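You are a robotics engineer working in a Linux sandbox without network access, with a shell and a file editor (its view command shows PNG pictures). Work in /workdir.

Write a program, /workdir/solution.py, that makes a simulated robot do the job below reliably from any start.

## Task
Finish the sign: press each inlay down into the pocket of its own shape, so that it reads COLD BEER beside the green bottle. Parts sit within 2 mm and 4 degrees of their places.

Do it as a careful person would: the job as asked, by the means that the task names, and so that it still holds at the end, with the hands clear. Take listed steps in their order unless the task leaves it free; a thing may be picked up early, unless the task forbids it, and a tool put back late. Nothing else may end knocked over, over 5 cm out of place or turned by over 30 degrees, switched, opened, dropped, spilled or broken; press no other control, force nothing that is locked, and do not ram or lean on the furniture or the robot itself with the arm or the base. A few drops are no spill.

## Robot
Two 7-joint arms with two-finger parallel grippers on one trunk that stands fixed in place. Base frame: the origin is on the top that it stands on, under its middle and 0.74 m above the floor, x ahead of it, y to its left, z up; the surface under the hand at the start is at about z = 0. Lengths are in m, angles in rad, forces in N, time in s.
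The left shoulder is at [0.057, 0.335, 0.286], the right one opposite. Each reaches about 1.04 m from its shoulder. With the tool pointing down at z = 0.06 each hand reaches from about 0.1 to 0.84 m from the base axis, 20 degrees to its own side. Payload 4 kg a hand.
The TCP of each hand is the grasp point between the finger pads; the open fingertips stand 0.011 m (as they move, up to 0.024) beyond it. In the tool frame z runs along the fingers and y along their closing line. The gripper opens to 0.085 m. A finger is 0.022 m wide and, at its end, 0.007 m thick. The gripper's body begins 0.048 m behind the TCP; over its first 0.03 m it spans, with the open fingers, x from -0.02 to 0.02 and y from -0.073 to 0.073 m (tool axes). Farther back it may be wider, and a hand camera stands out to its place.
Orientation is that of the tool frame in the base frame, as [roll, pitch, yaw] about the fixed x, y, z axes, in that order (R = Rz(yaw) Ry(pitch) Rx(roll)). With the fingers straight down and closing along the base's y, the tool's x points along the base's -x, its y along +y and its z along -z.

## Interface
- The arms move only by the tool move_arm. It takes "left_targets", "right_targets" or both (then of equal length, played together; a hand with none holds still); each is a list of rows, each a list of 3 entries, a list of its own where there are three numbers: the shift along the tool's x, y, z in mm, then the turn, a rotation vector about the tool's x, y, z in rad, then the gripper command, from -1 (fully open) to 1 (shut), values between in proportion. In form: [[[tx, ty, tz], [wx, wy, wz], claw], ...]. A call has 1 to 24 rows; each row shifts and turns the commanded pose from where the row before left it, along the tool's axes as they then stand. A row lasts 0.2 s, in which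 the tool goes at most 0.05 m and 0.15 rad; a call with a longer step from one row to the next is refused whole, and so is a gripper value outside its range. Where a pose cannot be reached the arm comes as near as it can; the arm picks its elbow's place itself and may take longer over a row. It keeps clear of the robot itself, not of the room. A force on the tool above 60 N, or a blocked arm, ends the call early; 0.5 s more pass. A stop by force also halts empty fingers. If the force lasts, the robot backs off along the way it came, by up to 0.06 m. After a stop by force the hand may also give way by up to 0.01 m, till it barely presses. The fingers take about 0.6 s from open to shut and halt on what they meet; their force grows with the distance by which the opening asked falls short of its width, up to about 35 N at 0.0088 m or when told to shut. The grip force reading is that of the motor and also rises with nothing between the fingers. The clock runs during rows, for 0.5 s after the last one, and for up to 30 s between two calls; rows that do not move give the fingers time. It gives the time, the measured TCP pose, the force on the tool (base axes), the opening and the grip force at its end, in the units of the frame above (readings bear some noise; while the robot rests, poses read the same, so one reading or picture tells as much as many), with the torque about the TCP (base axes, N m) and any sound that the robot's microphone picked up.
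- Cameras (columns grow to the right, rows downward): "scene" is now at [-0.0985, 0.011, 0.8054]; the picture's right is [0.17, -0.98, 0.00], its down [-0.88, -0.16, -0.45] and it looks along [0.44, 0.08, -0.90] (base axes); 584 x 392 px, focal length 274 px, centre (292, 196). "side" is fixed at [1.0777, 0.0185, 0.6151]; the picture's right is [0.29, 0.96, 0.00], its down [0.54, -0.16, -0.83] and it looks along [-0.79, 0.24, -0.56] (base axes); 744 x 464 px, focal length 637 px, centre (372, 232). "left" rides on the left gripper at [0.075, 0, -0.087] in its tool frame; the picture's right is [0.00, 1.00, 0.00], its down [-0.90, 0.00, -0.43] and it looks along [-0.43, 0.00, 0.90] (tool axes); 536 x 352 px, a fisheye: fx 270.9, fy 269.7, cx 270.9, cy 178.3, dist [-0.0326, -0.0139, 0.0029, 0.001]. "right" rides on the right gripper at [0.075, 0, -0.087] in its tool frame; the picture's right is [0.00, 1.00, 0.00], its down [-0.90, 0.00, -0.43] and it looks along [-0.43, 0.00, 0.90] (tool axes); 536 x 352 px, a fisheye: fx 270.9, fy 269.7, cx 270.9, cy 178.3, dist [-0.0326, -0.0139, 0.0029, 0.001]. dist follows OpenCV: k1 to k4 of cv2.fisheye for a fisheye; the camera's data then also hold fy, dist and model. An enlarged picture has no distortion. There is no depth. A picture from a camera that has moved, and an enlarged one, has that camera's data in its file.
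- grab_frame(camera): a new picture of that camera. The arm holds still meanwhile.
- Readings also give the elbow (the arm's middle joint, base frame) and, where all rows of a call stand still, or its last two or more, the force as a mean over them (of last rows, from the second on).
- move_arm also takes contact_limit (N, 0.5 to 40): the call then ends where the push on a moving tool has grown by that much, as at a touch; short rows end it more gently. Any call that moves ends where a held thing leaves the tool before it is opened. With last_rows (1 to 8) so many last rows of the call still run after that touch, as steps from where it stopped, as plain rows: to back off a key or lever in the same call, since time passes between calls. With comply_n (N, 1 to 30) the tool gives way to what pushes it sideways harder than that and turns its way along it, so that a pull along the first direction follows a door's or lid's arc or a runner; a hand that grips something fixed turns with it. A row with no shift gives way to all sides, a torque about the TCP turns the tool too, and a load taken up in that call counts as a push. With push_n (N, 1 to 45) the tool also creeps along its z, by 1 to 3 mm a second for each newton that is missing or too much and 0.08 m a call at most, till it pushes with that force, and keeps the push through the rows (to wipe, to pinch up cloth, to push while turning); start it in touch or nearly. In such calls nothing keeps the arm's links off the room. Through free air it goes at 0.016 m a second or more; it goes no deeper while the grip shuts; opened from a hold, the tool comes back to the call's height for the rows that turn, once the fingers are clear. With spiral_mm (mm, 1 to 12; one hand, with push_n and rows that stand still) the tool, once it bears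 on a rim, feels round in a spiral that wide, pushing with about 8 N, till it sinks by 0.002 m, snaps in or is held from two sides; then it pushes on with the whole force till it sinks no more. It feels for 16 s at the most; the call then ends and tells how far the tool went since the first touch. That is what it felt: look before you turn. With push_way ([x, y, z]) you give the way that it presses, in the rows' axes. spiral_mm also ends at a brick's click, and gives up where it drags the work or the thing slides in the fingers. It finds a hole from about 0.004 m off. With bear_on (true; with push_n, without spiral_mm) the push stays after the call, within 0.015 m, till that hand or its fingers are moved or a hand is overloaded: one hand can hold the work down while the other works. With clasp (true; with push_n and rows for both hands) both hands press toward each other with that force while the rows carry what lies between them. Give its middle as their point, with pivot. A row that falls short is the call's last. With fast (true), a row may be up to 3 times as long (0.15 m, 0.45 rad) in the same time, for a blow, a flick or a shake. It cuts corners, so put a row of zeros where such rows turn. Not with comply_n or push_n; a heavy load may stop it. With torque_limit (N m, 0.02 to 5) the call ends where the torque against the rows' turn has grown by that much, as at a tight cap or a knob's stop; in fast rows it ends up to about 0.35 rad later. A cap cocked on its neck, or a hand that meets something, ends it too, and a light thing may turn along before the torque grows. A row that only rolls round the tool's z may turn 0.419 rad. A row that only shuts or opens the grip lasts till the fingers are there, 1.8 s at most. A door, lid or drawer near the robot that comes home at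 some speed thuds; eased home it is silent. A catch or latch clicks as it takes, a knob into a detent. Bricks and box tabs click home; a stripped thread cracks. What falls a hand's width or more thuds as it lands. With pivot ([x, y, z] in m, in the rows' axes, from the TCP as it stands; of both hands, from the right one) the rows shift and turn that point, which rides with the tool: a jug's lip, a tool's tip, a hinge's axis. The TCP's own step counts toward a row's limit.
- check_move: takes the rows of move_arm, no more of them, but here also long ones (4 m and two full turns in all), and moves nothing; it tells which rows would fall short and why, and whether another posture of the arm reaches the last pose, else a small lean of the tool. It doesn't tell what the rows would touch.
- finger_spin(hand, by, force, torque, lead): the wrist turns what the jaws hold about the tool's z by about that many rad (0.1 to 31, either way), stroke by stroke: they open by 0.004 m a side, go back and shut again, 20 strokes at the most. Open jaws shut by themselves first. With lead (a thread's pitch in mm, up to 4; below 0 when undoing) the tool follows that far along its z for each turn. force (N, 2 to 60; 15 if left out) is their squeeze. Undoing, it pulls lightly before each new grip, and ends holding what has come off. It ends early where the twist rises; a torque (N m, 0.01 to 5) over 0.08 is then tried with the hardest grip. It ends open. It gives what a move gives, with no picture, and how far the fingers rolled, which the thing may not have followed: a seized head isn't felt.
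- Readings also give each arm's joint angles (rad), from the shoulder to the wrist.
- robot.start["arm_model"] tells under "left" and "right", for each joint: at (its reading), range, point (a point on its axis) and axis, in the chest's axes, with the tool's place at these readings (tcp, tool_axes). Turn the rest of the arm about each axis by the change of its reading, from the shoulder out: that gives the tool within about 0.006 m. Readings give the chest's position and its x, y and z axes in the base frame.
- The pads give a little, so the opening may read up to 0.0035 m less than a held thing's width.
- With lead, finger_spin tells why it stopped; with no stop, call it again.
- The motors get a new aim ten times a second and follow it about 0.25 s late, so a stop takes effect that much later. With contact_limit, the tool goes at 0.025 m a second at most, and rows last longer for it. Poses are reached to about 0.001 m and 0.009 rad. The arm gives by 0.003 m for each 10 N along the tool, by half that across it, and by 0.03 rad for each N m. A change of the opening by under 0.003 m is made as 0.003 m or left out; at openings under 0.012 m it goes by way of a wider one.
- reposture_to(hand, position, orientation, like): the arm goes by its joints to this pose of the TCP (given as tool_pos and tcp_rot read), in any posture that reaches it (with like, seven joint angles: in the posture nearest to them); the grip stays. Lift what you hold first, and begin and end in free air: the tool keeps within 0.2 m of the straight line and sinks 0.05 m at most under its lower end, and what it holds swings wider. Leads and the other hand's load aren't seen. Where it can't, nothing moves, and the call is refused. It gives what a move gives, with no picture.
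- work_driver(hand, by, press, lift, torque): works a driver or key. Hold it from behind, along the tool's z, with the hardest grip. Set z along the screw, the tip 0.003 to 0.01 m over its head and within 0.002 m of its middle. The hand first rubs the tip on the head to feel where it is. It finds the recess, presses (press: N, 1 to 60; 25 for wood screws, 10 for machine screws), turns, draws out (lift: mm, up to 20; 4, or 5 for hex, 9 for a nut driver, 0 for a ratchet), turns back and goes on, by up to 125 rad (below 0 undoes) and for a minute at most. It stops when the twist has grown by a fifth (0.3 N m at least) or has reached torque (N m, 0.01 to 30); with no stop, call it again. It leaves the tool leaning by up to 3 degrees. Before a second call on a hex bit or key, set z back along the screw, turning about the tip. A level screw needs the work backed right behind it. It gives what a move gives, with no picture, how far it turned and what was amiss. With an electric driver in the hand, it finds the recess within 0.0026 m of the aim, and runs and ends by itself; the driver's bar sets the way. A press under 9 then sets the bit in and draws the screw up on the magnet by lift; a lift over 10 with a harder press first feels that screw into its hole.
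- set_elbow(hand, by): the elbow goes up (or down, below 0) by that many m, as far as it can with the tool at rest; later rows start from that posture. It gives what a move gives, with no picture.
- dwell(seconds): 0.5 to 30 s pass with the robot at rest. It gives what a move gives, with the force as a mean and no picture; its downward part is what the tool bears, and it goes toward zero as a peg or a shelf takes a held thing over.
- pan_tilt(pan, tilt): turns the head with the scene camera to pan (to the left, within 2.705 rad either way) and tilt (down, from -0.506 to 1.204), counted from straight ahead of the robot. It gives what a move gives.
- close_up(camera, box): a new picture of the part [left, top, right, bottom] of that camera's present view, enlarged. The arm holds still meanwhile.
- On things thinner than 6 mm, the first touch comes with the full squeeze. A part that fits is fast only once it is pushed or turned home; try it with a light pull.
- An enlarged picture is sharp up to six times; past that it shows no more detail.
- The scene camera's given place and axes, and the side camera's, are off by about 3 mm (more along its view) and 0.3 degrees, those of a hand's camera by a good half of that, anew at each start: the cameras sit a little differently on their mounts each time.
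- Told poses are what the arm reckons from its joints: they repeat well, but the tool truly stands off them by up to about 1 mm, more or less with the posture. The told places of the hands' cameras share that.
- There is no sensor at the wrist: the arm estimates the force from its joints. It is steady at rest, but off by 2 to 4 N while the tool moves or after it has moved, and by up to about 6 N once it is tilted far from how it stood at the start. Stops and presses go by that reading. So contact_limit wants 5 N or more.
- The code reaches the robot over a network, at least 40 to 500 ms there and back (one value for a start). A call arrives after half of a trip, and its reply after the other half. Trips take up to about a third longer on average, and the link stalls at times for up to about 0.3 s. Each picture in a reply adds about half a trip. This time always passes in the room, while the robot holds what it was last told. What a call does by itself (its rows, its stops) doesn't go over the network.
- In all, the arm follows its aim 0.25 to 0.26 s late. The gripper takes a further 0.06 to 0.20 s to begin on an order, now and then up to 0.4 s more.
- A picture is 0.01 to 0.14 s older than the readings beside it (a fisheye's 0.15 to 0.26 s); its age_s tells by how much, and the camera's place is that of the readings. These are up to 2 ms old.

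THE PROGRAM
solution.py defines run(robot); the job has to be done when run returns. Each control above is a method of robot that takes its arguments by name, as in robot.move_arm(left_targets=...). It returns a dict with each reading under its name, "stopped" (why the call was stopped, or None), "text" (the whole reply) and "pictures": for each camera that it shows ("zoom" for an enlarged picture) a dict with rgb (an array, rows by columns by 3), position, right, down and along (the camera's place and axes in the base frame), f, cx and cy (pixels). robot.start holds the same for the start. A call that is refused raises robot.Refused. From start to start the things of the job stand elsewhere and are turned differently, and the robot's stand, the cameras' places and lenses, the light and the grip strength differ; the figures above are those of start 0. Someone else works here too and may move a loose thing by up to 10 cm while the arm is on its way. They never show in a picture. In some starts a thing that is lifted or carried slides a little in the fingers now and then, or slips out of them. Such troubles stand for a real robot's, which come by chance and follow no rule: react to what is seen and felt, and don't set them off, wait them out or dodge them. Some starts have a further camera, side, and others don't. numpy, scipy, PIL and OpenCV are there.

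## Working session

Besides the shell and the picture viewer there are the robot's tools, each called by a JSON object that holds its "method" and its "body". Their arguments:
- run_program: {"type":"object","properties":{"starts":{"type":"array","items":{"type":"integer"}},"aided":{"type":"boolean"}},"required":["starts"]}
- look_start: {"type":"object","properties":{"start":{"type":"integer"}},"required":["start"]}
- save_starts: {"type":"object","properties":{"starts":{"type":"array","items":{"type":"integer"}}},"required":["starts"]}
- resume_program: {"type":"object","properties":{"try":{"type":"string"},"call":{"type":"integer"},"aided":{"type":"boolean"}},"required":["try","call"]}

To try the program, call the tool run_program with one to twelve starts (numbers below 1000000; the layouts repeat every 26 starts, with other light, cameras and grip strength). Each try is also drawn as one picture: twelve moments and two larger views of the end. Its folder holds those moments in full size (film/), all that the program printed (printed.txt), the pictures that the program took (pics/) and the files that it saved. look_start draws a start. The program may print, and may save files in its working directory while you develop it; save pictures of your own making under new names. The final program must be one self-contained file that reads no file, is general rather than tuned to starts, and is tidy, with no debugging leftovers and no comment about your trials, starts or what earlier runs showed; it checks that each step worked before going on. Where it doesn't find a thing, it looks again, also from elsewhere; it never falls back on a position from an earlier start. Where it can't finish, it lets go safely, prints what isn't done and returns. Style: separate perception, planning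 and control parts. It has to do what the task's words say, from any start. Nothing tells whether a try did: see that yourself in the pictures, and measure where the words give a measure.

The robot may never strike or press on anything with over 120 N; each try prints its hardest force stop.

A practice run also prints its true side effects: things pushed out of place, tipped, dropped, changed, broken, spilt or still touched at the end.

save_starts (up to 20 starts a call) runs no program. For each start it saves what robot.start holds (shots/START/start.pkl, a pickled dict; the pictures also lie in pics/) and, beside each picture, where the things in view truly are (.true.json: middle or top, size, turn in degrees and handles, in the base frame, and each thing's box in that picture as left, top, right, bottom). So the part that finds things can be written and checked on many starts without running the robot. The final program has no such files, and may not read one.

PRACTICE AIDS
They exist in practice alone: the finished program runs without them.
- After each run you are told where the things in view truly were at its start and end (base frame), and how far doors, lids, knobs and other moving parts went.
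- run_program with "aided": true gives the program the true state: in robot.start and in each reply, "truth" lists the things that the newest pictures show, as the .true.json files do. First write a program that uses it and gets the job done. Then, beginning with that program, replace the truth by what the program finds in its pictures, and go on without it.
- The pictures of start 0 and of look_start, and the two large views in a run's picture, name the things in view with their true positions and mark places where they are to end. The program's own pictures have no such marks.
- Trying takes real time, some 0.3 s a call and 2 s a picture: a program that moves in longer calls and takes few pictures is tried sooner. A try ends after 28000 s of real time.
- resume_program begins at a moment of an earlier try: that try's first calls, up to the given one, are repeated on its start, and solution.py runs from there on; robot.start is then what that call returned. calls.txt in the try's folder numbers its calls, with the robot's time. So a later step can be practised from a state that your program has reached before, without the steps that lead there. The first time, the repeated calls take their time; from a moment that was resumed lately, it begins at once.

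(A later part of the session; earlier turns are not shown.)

{"method": "run_program", "body": {"starts": [0], "aided": true}}

```text
start 0: the program ran to its end; ended at 20 s after 22 calls; force stops 0; side effects: none; picture: runs/002_start0/film.png
truly, at the start (base frame, m): letter-c inlay middle [0.441, 0.232, 0.009], turned 100.0 degrees; letter-o inlay middle [0.13, -0.121, 0.009], turned -149.0 degrees; letter-l inlay middle [0.52, 0.311, 0.009], turned 1.0 degrees; letter-d inlay middle [0.471, -0.124, 0.009], turned -55.0 degrees; letter-b inlay middle [0.443, 0.314, 0.009], turned -107.0 degrees; letter-e inlay middle [0.451, 0.065, 0.009], turned -164.0 degrees; letter-e inlay middle [0.434, 0.15, 0.009], turned 101.0 degrees; letter-r inlay middle [0.319, -0.094, 0.009], turned -93.0 degrees; bottle-shaped inlay middle [0.259, 0.317, 0.009], turned -91.0 degrees; sign board middle [0.285, 0.13, 0.009], turned 90.0 degrees
truly, at the end (base frame, m): letter-c inlay middle [0.441, 0.232, 0.009], turned 100.0 degrees; letter-o inlay middle [0.13, -0.121, 0.009], turned -149.0 degrees; letter-l inlay middle [0.52, 0.311, 0.009], turned 1.0 degrees; letter-d inlay middle [0.471, -0.124, 0.009], turned -55.0 degrees; letter-b inlay middle [0.443, 0.314, 0.009], turned -107.0 degrees; letter-e inlay middle [0.451, 0.065, 0.009], turned -164.0 degrees; letter-e inlay middle [0.434, 0.15, 0.009], turned 101.0 degrees; letter-r inlay middle [0.319, -0.094, 0.009], turned -93.0 degrees; bottle-shaped inlay middle [0.259, 0.317, 0.009], turned -91.0 degrees; handle hoop middle [0.185, -0.448, 0.041], turned 0.0 degrees; tankard lid middle [0.03, -0.448, 0.022], turned 90.0 degrees; sign board middle [0.285, 0.13, 0.009], turned 90.0 degrees
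: [0.038, 0.048, 0.018], 'yaw': -107.0, 'tilt': 0, 'foot_top_z': [0.0, 0.018]}, {'name': 'letter-e inlay', 'centre': [0.451, 0.065, 0.009], 'size': [0.038, 0.048, 0.018], 'yaw': -164.0, 'tilt': 0, 'foot_top_z': [0.0, 0.018]}, {'name': 'letter-e inlay', 'centre': [0.434, 0.15, 0.009], 'size': [0.038, 0.048, 0.018], 'yaw': 101.0, 'tilt': 0, 'foot_top_z': [0.0, 0.018]}, {'name': 'letter-r inlay', 'centre': [0.319, -0.094, 0.009], 'size': [0.038, 0.048, 0.018], 'yaw': -93.0, 'tilt': 0, 'foot_top_z': [0.0, 0.018]}, {'name': 'bottle-shaped inlay', 'centre': [0.259, 0.317, 0.009], 'size': [0.034, 0.12, 0.018], 'yaw': -91.0, 'tilt': 0, 'foot_top_z': [0.0, 0.018]}, {'name': 'sign board', 'centre': [0.285, 0.13, 0.009], 'size': [0.284, 0.158, 0.018], 'yaw': 90.0, 'tilt': 0, 'foot_top_z': [0.0, 0.018]}]
clock: 1.6
left_tool_pos: [0.4344, 0.6182, 0.2414]
left_tcp_rot: [-3.141, 0.0, 3.142]
left_contact_force: [-0.1, -0.2, 0.0]
left_moment: [0.02, -0.01, 0.03]
left_finger_gap: 0.0851
left_grasp_force: 0.1
left_joint angles: [-0.499, 0.443, 0.239, 1.511, -0.108, 1.199, -2.384]
left_elbow: [0.2168, 0.4219, 0.6649]
right_tool_pos: [0.3152, 0.1303, 0.1384]
right_tcp_rot: [-3.138, -0.442, -3.141]
right_contact_force: [-0.7, -0.9, 0.5]
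right_moment: [0.2, -0.04, 0.0]
right_finger_gap: 0.0851
right_grasp_force: 0.1
right_joint angles: [0.817, 0.873, -0.112, 1.162, -0.257, 1.4, 2.323]
right_elbow: [0.284, -0.0989, 0.557]
right joints allow a turn about the tool's z of: [5.934, -1.571]
chest position: [-0.0001, -0.0, 0.2858]
chest axes: [[1.0, 0.0, 0.0], [0.0, 1.0, 0.0], [0.0, 0.0, 1.0]]
head pan, tilt: [0.176, 1.108]
dict_keys(['stopped', 'text', 'clock', 'left_tool_pos', 'left_tcp_rot', 'left_contact_force', 'left_moment', 'left_finger_gap', 'left_grasp_force', 'left_joint angles', 'left_elbow', 'right_tool_pos', 'right_tcp_rot', 'right_contact_force', 'right_moment', 'right_finger_gap', 'right_grasp_force', 'right_joint angles', 'right_elbow', "right joints allow a turn about the tool's z of", 'chest position', 'chest axes', 'head pan, tilt', 'truth', 'pictures']) [] 1.6158418655395508
1.12 times; it has an f, cx and cy of its own dict_keys(['stopped', 'text', '1.12 times; it has an f, cx and cy of its own', 'truth', 'pictures']) {'position': array([0.2848, 0.1299, 0.2487]), 'right': array([-0.003 ,  1.    , -0.0027]), 'down': array([1.   , 0.003, 0.004]), 'along': array([ 0.004 , -0.0027, -1.    ]), 'f': 304.3, 'cx': 269.9, 'cy': 264.7, 'age_s': 0.231, 'rgb': (536, 536, 3)}
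```

```bash
cd /workdir; ls runs/002_start0 runs/002_start0/pics; cat runs/002_start0/calls.txt | cut -c1-200; python3 -c "
import pickle,cv2,numpy as np
L=pickle.load(open('runs/002_start0/log.pkl','rb'))
for t,b,p,r in L: print(t,b,p['rgb'].shape,p['f'],p['cx'],p['cy'],p['along'],r['right_tool_pos'])
ims=[p['rgb'][:,:,::-1] for t,b,p,r in L]
cv2.imwrite('m1.png',np.vstack([np.hstack([ims[1],ims[3],ims[5]]),np.hstack([ims[2],ims[4],ims[6]])]))
cv2.imwrite('m0.png',cv2.resize(ims[0],None,fx=2,fy=2))
k=ims[7:]
while len(k)<8:k.append(k[0]*0)
cv2.imwrite('m2.png',np.vstack([np.hstack(k[:4]),np.hstack(k[4:8])]))
"
```

```text
runs/002_start0:
calls.txt
film
film.png
log.pkl
pics
printed.txt
solution.py

runs/002_start0/pics:
000_left.json
000_left.png
000_right.json
000_right.png
000_scene.json
000_scene.png
000_side.json
000_side.png
002_zoom.json
002_zoom.png
003_zoom.json
003_zoom.png
004_zoom.json
004_zoom.png
005_zoom.json
005_zoom.png
006_zoom.json
006_zoom.png
007_zoom.json
007_zoom.png
008_zoom.json
008_zoom.png
010_zoom.json
010_zoom.png
013_zoom.json
013_zoom.png
016_zoom.json
016_zoom.png
018_zoom.json
018_zoom.png
021_zoom.json
021_zoom.png
023_zoom.json
023_zoom.png
025_zoom.json
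025_zoom.png
1 1.6 s move_arm
2 1.7 s close_up
3 1.9 s close_up
4 2.1 s close_up
5 2.3 s close_up
6 2.4 s close_up
7 2.6 s close_up
8 2.9 s close_up
9 4.9 s move_arm
10 5.0 s close_up
11 6.1 s move_arm
12 6.2 s close_up
13 10.5 s move_arm
14 10.7 s close_up
15 14.1 s move_arm
16 14.2 s close_up
17 16.2 s move_arm
18 16.3 s close_up
19 17.4 s move_arm
20 17.5 s close_up
21 20.1 s move_arm
22 20.3 s close_up
board [90, 70, 450, 290] (536, 536, 3) 304.3 269.9 264.7 [ 0.004  -0.0027 -1.    ] [0.3152, 0.1303, 0.1384]
boardz [110, 80, 230, 180] (536, 536, 3) 921.4 676.1 471.9 [ 5.1e-03 -7.0e-04 -1.0e+00] [0.3152, 0.1303, 0.1384]
boardz [110, 170, 230, 270] (536, 536, 3) 931.9 677.8 90.4 [ 5.4e-03 -5.0e-04 -1.0e+00] [0.3152, 0.1303, 0.1384]
boardz [210, 80, 330, 180] (536, 536, 3) 1127.2 272.1 484.7 [ 5.6e-03 -5.0e-04 -1.0e+00] [0.3152, 0.1303, 0.1384]
boardz [210, 170, 330, 270] (536, 536, 3) 1135.6 271.8 79.8 [ 5.8e-03 -4.0e-04 -1.0e+00] [0.3152, 0.1303, 0.1384]
boardz [310, 80, 430, 180] (536, 536, 3) 928.6 -135.1 472.5 [ 5.9e-03 -4.0e-04 -1.0e+00] [0.3152, 0.1303, 0.1384]
boardz [310, 170, 430, 270] (536, 536, 3) 938.4 -136.6 89.9 [ 6.e-03 -4.e-04 -1.e+00] [0.3152, 0.1303, 0.1384]
letter-c inlay [201, 118, 341, 238] (536, 536, 3) 992.4 267.3 269.1 [ 1.6e-03  4.0e-04 -1.0e+00] [0.4284, 0.2032, 0.0805]
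letter-l inlay [201, 118, 341, 238] (536, 536, 3) 992.4 267.3 269.1 [ 1.9e-03  8.0e-04 -1.0e+00] [0.4285, 0.2032, 0.0811]
letter-d inlay [201, 118, 341, 238] (536, 536, 3) 992.4 267.3 269.1 [ 2.e-03  5.e-04 -1.e+00] [0.3795, -0.2306, 0.0799]
letter-b inlay [201, 118, 341, 238] (536, 536, 3) 992.4 267.3 269.1 [ 0.0023  0.0017 -1.    ] [0.3533, 0.2065, 0.0813]
letter-e inlay [201, 118, 341, 238] (536, 536, 3) 992.4 267.3 269.1 [ 0.0025  0.0028 -1.    ] [0.3602, -0.0422, 0.0809]
letter-e inlay [201, 118, 341, 238] (536, 536, 3) 992.4 267.3 269.1 [ 0.0019 -0.0012 -1.    ] [0.3438, 0.0433, 0.0802]
letter-r inlay [201, 118, 341, 238] (536, 536, 3) 992.4 267.3 269.1 [ 1.7e-03  8.0e-04 -1.0e+00] [0.2277, -0.2003, 0.0796]
```

View /workdir/m1.png

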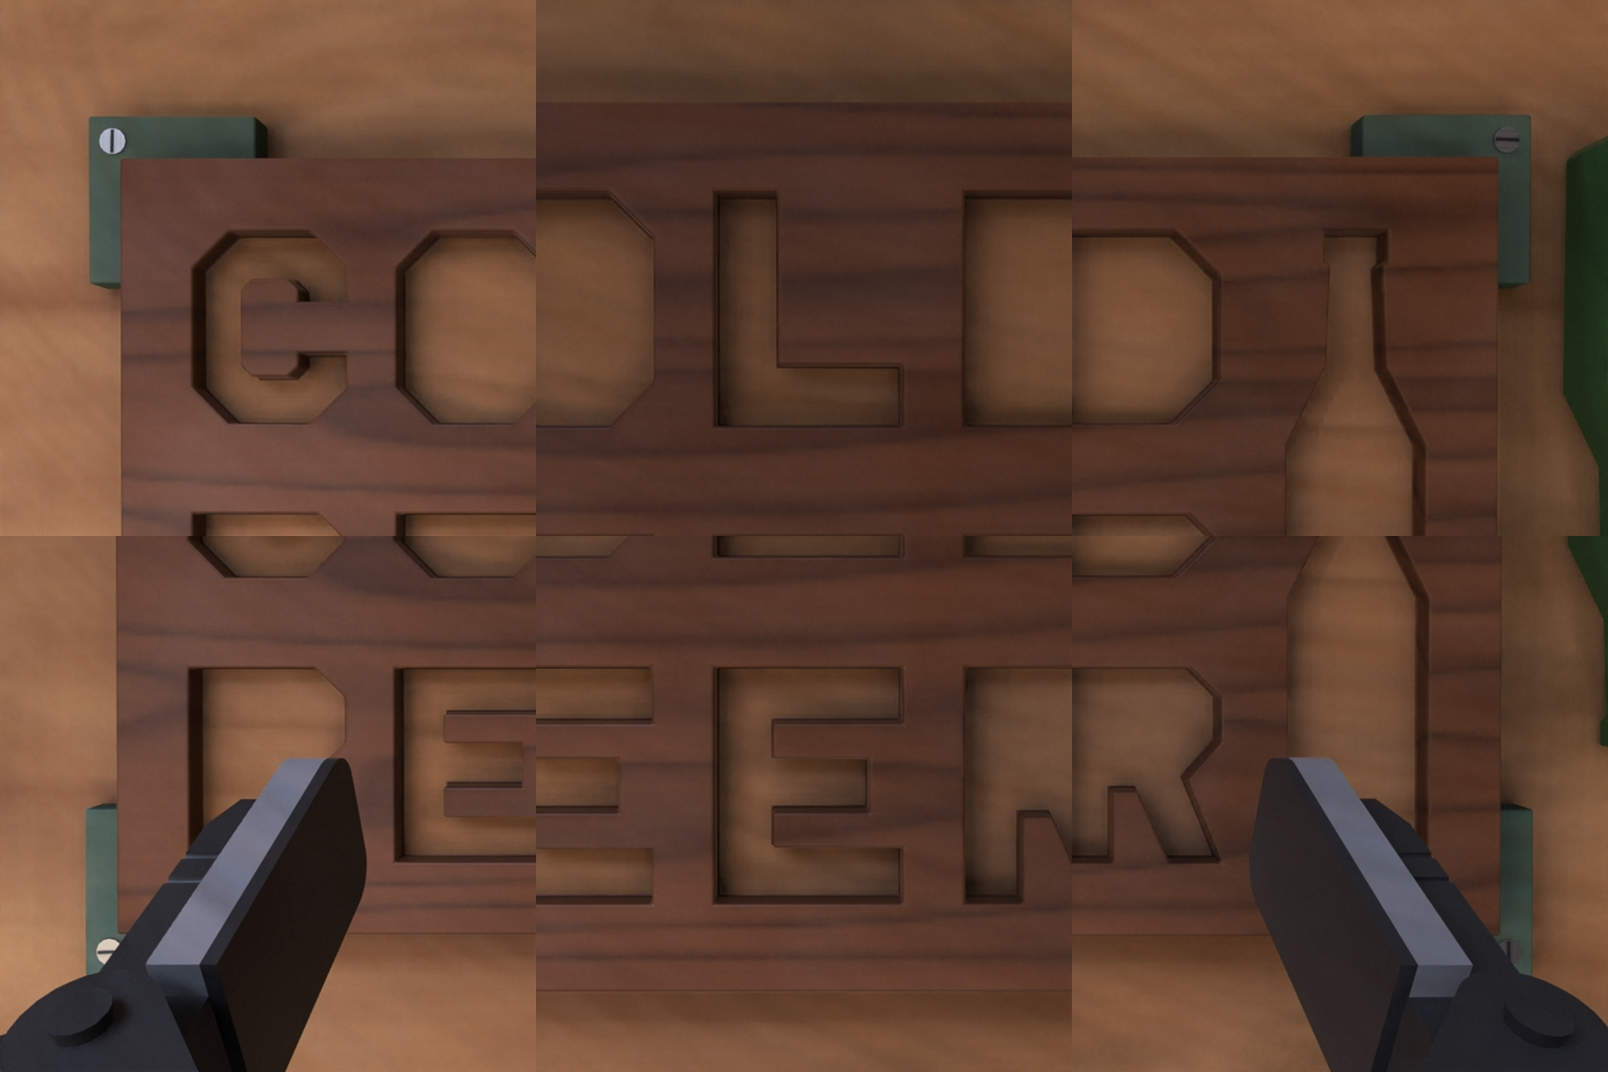

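View /workdir/m2.png

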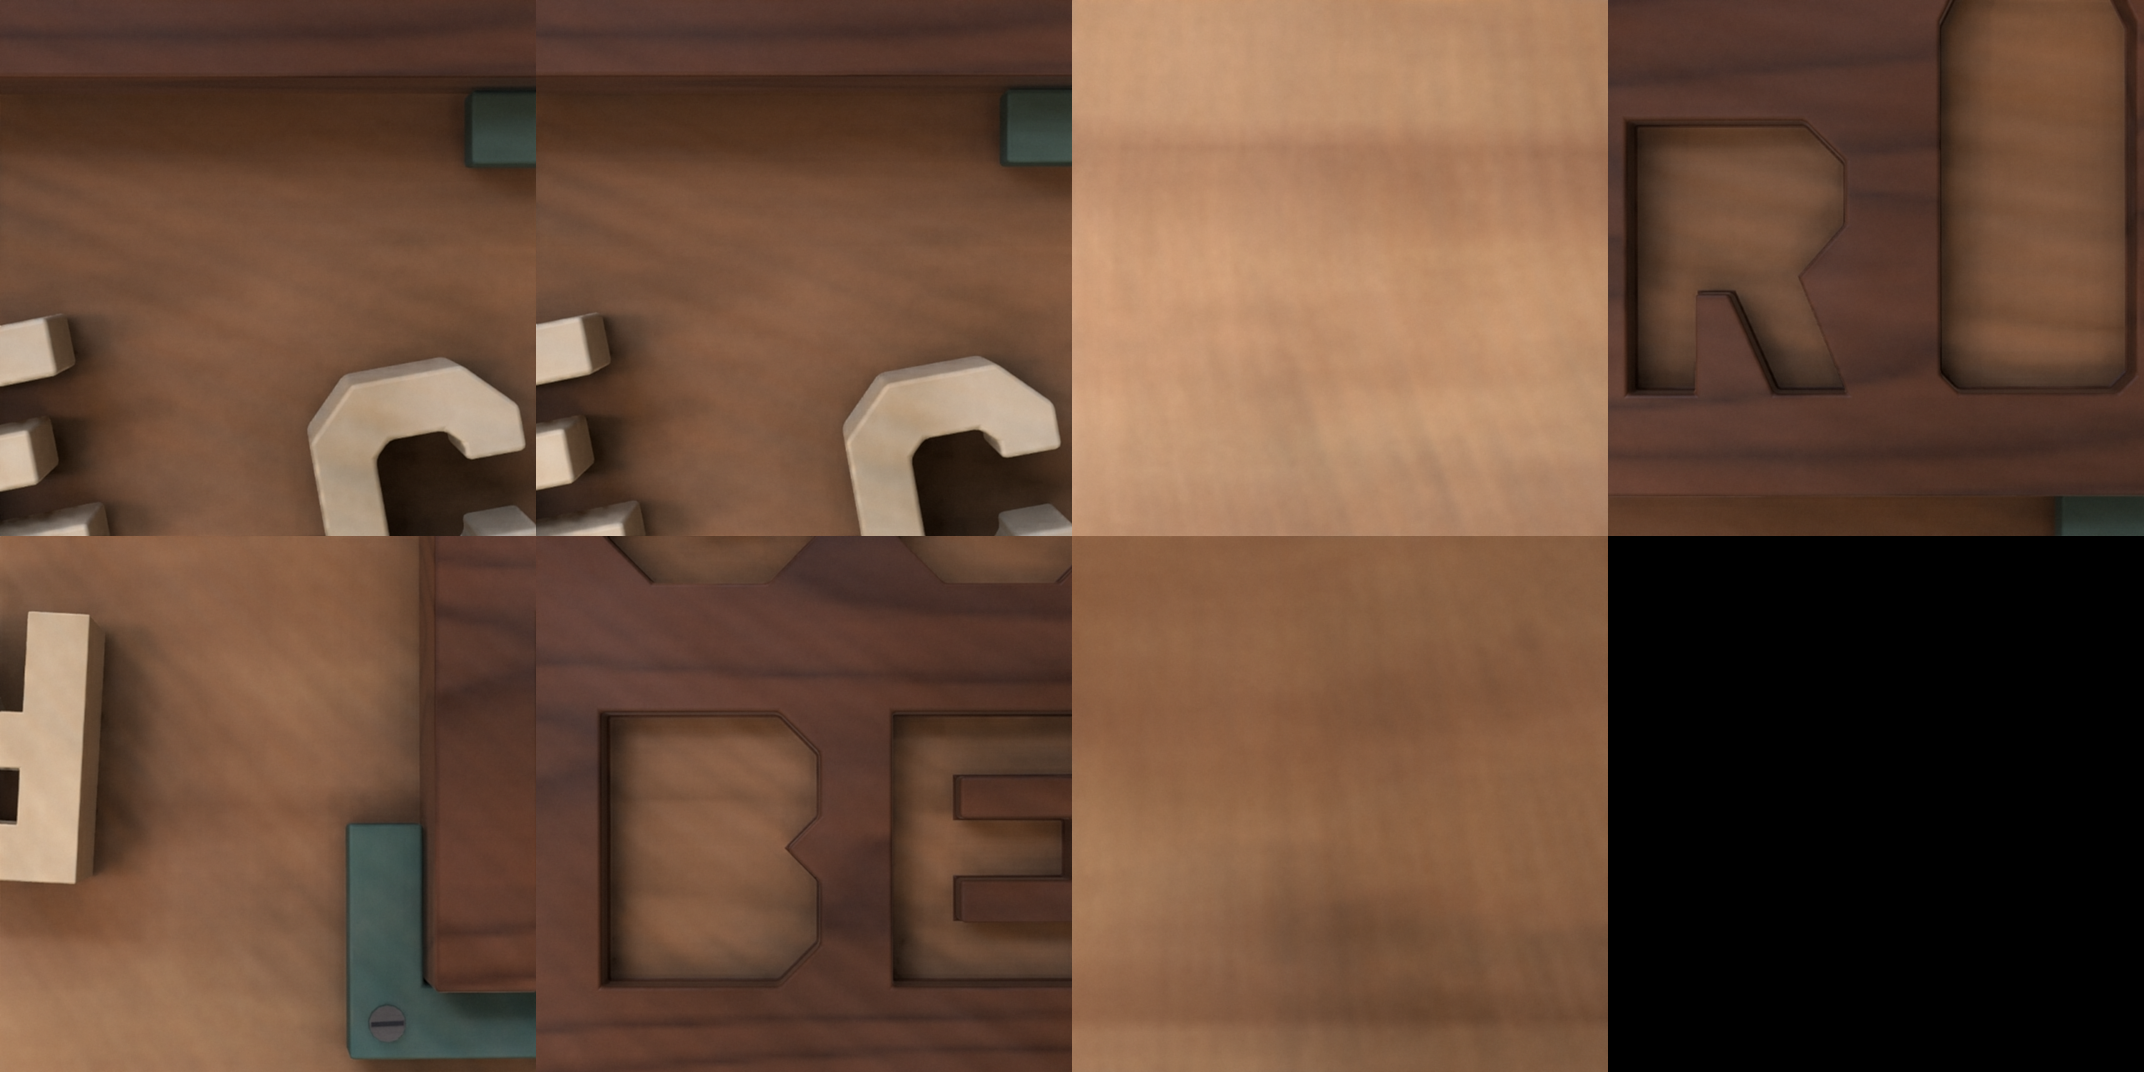

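```bash
cd /workdir; cat > dev/base.py <<'EOF'
import numpy as np, pickle, time, cv2
from scipy.spatial.transform import Rotation as Rot
CAM=np.array([0.075,0,-0.087])
def pose_of(r, hand):
    return np.array(r[hand+'_tool_pos']), Rot.from_euler('xyz', r[hand+'_tcp_rot']).as_matrix()

def down(yaw, pitch=0.0):
    R = Rot.from_euler('z', yaw).as_matrix() @ np.diag([-1.,1.,-1.])
    return R @ Rot.from_euler('y', pitch).as_matrix()

def project(c,P):
    P=np.atleast_2d(P)-c['position']
    x,y,z=P@c['right'],P@c['down'],P@c['along']
    if c.get('model')=='fisheye':
        r=np.hypot(x,y); th=np.arctan2(r,z); k=c['dist']
        d=th*(1+k[0]*th**2+k[1]*th**4+k[2]*th**6+k[3]*th**8)/np.maximum(r,1e-12)
        return np.c_[c['cx']+c['f']*x*d,c['cy']+c['fy']*y*d]
    return np.c_[c['cx']+c['f']*x/z,c['cy']+c['f']*y/z]

def rectify(c,centre,half,res,z,yaw=0.0):
    hx,hy=(half,half) if np.isscalar(half) else half
    u=np.arange(-hx,hx,res)+res/2; v=np.arange(-hy,hy,res)+res/2
    U,V=np.meshgrid(u,-v)
    cs,sn=np.cos(yaw),np.sin(yaw)
    P=np.c_[centre[0]+cs*U.ravel()-sn*V.ravel(),centre[1]+sn*U.ravel()+cs*V.ravel(),np.full(U.size,z)]
    q=project(c,P).astype(np.float32)-0.5
    return cv2.remap(c['rgb'],q[:,0].reshape(U.shape),q[:,1].reshape(U.shape),cv2.INTER_CUBIC)

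class Arm:
    def __init__(s, robot, hand):
        s.robot=robot; s.hand=hand; s.r=robot.start
        s.p,s.R=pose_of(robot.start,hand); s.claw=-1.0
        s.cam={k:v for k,v in robot.start['pictures'][hand].items() if k!='rgb'} if hand in robot.start.get('pictures',{}) else dict(f=270.9,fy=269.7,cx=270.9,cy=178.3,dist=[-0.0326,-0.0139,0.0029,0.001],model='fisheye')
    def rows(s,p,R,step=0.045,turn=0.14):
        rv=Rot.from_matrix(s.R.T@R).as_rotvec()
        n=int(max(1,np.ceil(np.linalg.norm(p-s.p)/step),np.ceil(np.linalg.norm(rv)/turn)))
        out=[]; Rc=s.R.copy()
        for i in range(n):
            out.append([list(map(float,Rc.T@(p-s.p)/n*1000)), list(map(float,rv/n)), s.claw])
            Rc=Rc@Rot.from_rotvec(rv/n).as_matrix()
        return out
    def go(s,p,R,step=0.045,**kw):
        p=np.array(p,float)
        rows=s.rows(p,R,step)
        for i in range(0,len(rows),24):
            s.r=s.robot.move_arm(**{s.hand+'_targets':rows[i:i+24]},**kw)
        s.p,s.R=p,R
        q,Q=pose_of(s.r,s.hand)
        if np.linalg.norm(q-p)>0.004 or s.r['stopped']:
            print('SHORT',s.hand,p,q,s.r['stopped'],[l for l in s.r['text'].split('\n') if not l.startswith(('left_','right_','chest','head','clock'))]); s.p,s.R=q,Q
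        return s.r
    def zoom(s,pts):
        p,R=pose_of(s.r,s.hand)
        c=dict(s.cam,position=p+R@CAM,right=R@[0,1,0],down=R@[-0.9026,0,-0.4305],along=R@[-0.4305,0,0.9026])
        q=project(c,pts); lo=np.maximum(q.min(0),0); hi=np.minimum(q.max(0),[536,352])
        box=[int(lo[0]),int(lo[1]),int(np.ceil(hi[0])),int(np.ceil(hi[1]))]
        return s.robot.close_up(camera=s.hand,box=box)['pictures']['zoom']
def square(c,h,z=0.018):
    hx,hy=(h,h) if np.isscalar(h) else h
    return np.array([[c[0]+a*hx,c[1]+b*hy,z] for a in(-1,0,1) for b in(-1,0,1)])
EOF
cat dev/base.py > solution.py; cat >> solution.py <<'EOF'

def run(robot):
    A={h:Arm(robot,h) for h in('left','right')}
    log=[]
    T=robot.start['truth']
    z=robot.close_up(camera='scene',box=[190,110,380,280])['pictures']['zoom']; log.append(('scene',None,z,None))
    def visit(h,th,hgt=0.06):
        a=A[h]; c=np.array(th['centre']); 
        R=down(0)
        p=np.array([c[0]+0.06,c[1],hgt])
        a.go([a.p[0],a.p[1],max(a.p[2],0.10)],a.R); a.go([p[0],p[1],0.10],R); a.go(p,R)
        print(th['name'],h,np.round((pose_of(a.r,h)[0]-p)*1000,2),a.r[h+'_tcp_rot'],a.r[h+'_joint angles'])
        log.append((th['name'],th,a.zoom(square(c,th.get('half',0.034))),a.r['text']))
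    for i in (2,4,0): visit('left',T[i])
    A['left'].go([0.45,0.55,0.25],down(0))
    for i in (6,5,3,7,1): visit('right',T[i])
    visit('right',dict(T[8],half=(0.065,0.03)),0.10)
    for x in (0.249,0.321):
        for y in (0.03,0.08,0.13,0.18):
            visit('right',dict(name='pocket',centre=[x,y,0]))
    for x in (0.249,0.321): visit('right',dict(name='pocket',centre=[x,0.235,0]))
    pickle.dump(log,open('log.pkl','wb'))
EOF
```

```text
(no output)
```

{"method": "run_program", "body": {"starts": [0], "aided": true}}

```text
start 0: the program ran to its end; ended at 76 s after 78 calls; force stops 0; side effects: none; picture: runs/003_start0/film.png
truly, at the start (base frame, m): letter-c inlay middle [0.441, 0.232, 0.009], turned 100.0 degrees; letter-o inlay middle [0.13, -0.121, 0.009], turned -149.0 degrees; letter-l inlay middle [0.52, 0.311, 0.009], turned 1.0 degrees; letter-d inlay middle [0.471, -0.124, 0.009], turned -55.0 degrees; letter-b inlay middle [0.443, 0.314, 0.009], turned -107.0 degrees; letter-e inlay middle [0.451, 0.065, 0.009], turned -164.0 degrees; letter-e inlay middle [0.434, 0.15, 0.009], turned 101.0 degrees; letter-r inlay middle [0.319, -0.094, 0.009], turned -93.0 degrees; bottle-shaped inlay middle [0.259, 0.317, 0.009], turned -91.0 degrees; sign board middle [0.285, 0.13, 0.009], turned 90.0 degrees
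truly, at the end (base frame, m): letter-c inlay middle [0.441, 0.232, 0.009], turned 100.0 degrees; letter-o inlay middle [0.13, -0.121, 0.009], turned -149.0 degrees; letter-l inlay middle [0.52, 0.311, 0.009], turned 1.0 degrees; letter-d inlay middle [0.471, -0.124, 0.009], turned -55.0 degrees; letter-b inlay middle [0.443, 0.314, 0.009], turned -107.0 degrees; letter-e inlay middle [0.451, 0.065, 0.009], turned -164.0 degrees; letter-e inlay middle [0.504, 0.159, 0.009], turned 101.0 degrees; letter-r inlay middle [0.319, -0.094, 0.009], turned -93.0 degrees; bottle-shaped inlay middle [0.259, 0.317, 0.009], turned -91.0 degrees; sign board middle [0.285, 0.13, 0.009], turned 90.0 degrees
letter-l inlay left [-0.7  0.5  0.9] [-3.141, 0.0, 3.142] [0.288, 0.796, 0.426, 1.578, -0.401, 0.855, -2.85]
letter-b inlay left [-0.1  0.9 -0.2] [3.142, 0.0, 3.142] [0.307, 0.674, 0.408, 1.859, -0.398, 0.691, -2.808]
letter-c inlay left [0.  0.4 0.1] [3.142, -0.002, 3.142] [0.623, 0.728, 0.621, 1.834, -0.59, 0.773, -2.826]
letter-e inlay right [ 1.8 -0.3  3. ] [3.138, 0.004, -3.141] [0.827, 1.03, -0.01, 0.969, 0.01, 1.14, 2.304]
letter-e inlay right [ 0.2 -0.2 -0.1] [3.14, 0.0, 3.141] [0.709, 0.923, -0.016, 1.222, 0.014, 0.995, 2.416]
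letter-d inlay right [ 0.8 -0.2  0.3] [3.14, 0.0, 3.142] [0.387, 0.763, -0.035, 1.585, 0.033, 0.794, 2.705]
letter-r inlay right [ 0.6 -0.4  0.6] [3.14, 0.0, 3.14] [0.613, 0.583, -0.028, 2.004, 0.026, 0.555, 2.484]
letter-o inlay right [ 0.2 -0.5 -0.2] [-3.142, -0.001, 3.14] [0.986, 0.403, -0.024, 2.477, 0.031, 0.262, 2.101]
bottle-shaped inlay right [ 0.1 -0.5  0. ] [3.14, 0.0, 3.142] [1.178, 1.157, -0.038, 0.562, 0.035, 1.421, 1.943]
pocket right [ 0.2 -0.7  0.6] [3.14, 0.0, 3.142] [0.934, 0.641, -0.038, 1.869, 0.038, 0.632, 2.145]
pocket right [0.4 0.  0.4] [3.14, 0.0, -3.142] [0.997, 0.707, -0.038, 1.717, 0.037, 0.717, 2.087]
pocket right [0.4 0.  0.4] [3.14, 0.0, 3.141] [1.047, 0.777, -0.038, 1.553, 0.037, 0.81, 2.04]
pocket right [ 0.8 -0.3  1.1] [3.14, 0.0, 3.14] [1.093, 0.857, -0.037, 1.368, 0.035, 0.915, 2.004]
pocket right [ 0.1 -0.5  0.3] [3.14, 0.0, -3.141] [0.81, 0.71, -0.042, 1.709, 0.04, 0.723, 2.267]
pocket right [ 0.9 -0.3  0.2] [3.14, 0.0, -3.141] [0.876, 0.773, -0.044, 1.56, 0.04, 0.806, 2.206]
pocket right [ 0.7 -0.5 -0.1] [3.14, 0.0, -3.141] [0.934, 0.846, -0.042, 1.396, 0.04, 0.899, 2.154]
pocket right [ 0.7 -0.4 -0.2] [3.14, 0.0, -3.142] [0.988, 0.93, -0.037, 1.208, 0.035, 1.004, 2.114]
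pocket right [ 0.5 -0.2  0.2] [3.14, 0.0, -3.142] [1.136, 0.962, -0.035, 1.133, 0.033, 1.045, 1.969]
pocket right [ 0.6 -1.1  0.4] [3.141, 0.0, 3.14] [1.035, 1.04, -0.037, 0.955, 0.035, 1.147, 2.072]
```

```bash
cd /workdir; cat > dev/v1.py <<'EOF'
import sys; sys.path.insert(0,'dev')
from base import *
L=pickle.load(open('runs/003_start0/log.pkl','rb'))
cv2.imwrite('m0.png',cv2.resize(L[0][2]['rgb'][:,:,::-1],None,fx=1.5,fy=1.5)); print({k:v for k,v in L[0][2].items() if k!='rgb'},L[0][2]['rgb'].shape)
ims=[]
for n,th,p,t in L[1:10]:
    ims.append(rectify(p,th['centre'],0.03,0.0001,0.018,np.radians(th['yaw']))[:,:,::-1])
cv2.imwrite('m1.png',np.vstack([np.hstack(ims[i*3:i*3+3]) for i in range(3)]))
ims=[]
for n,th,p,t in L[10:]:
    ims.append(rectify(p,th['centre'],0.03,0.000125,0.018,np.radians(90))[:,:,::-1])
cv2.imwrite('m2.png',np.vstack([np.hstack(ims[0:4]+[ims[8]]),np.hstack(ims[4:8]+[ims[9]])]))
EOF
python3 dev/v1.py
```

```text
{'position': array([-0.0985,  0.0109,  0.8054]), 'right': array([ 0.1752, -0.9845,  0.    ]), 'down': array([-0.8815, -0.1568, -0.4454]), 'along': array([ 0.4385,  0.078 , -0.8953]), 'f': 631.5, 'cx': 308.1, 'cy': 198.3, 'age_s': 0.101} (392, 584, 3)
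```

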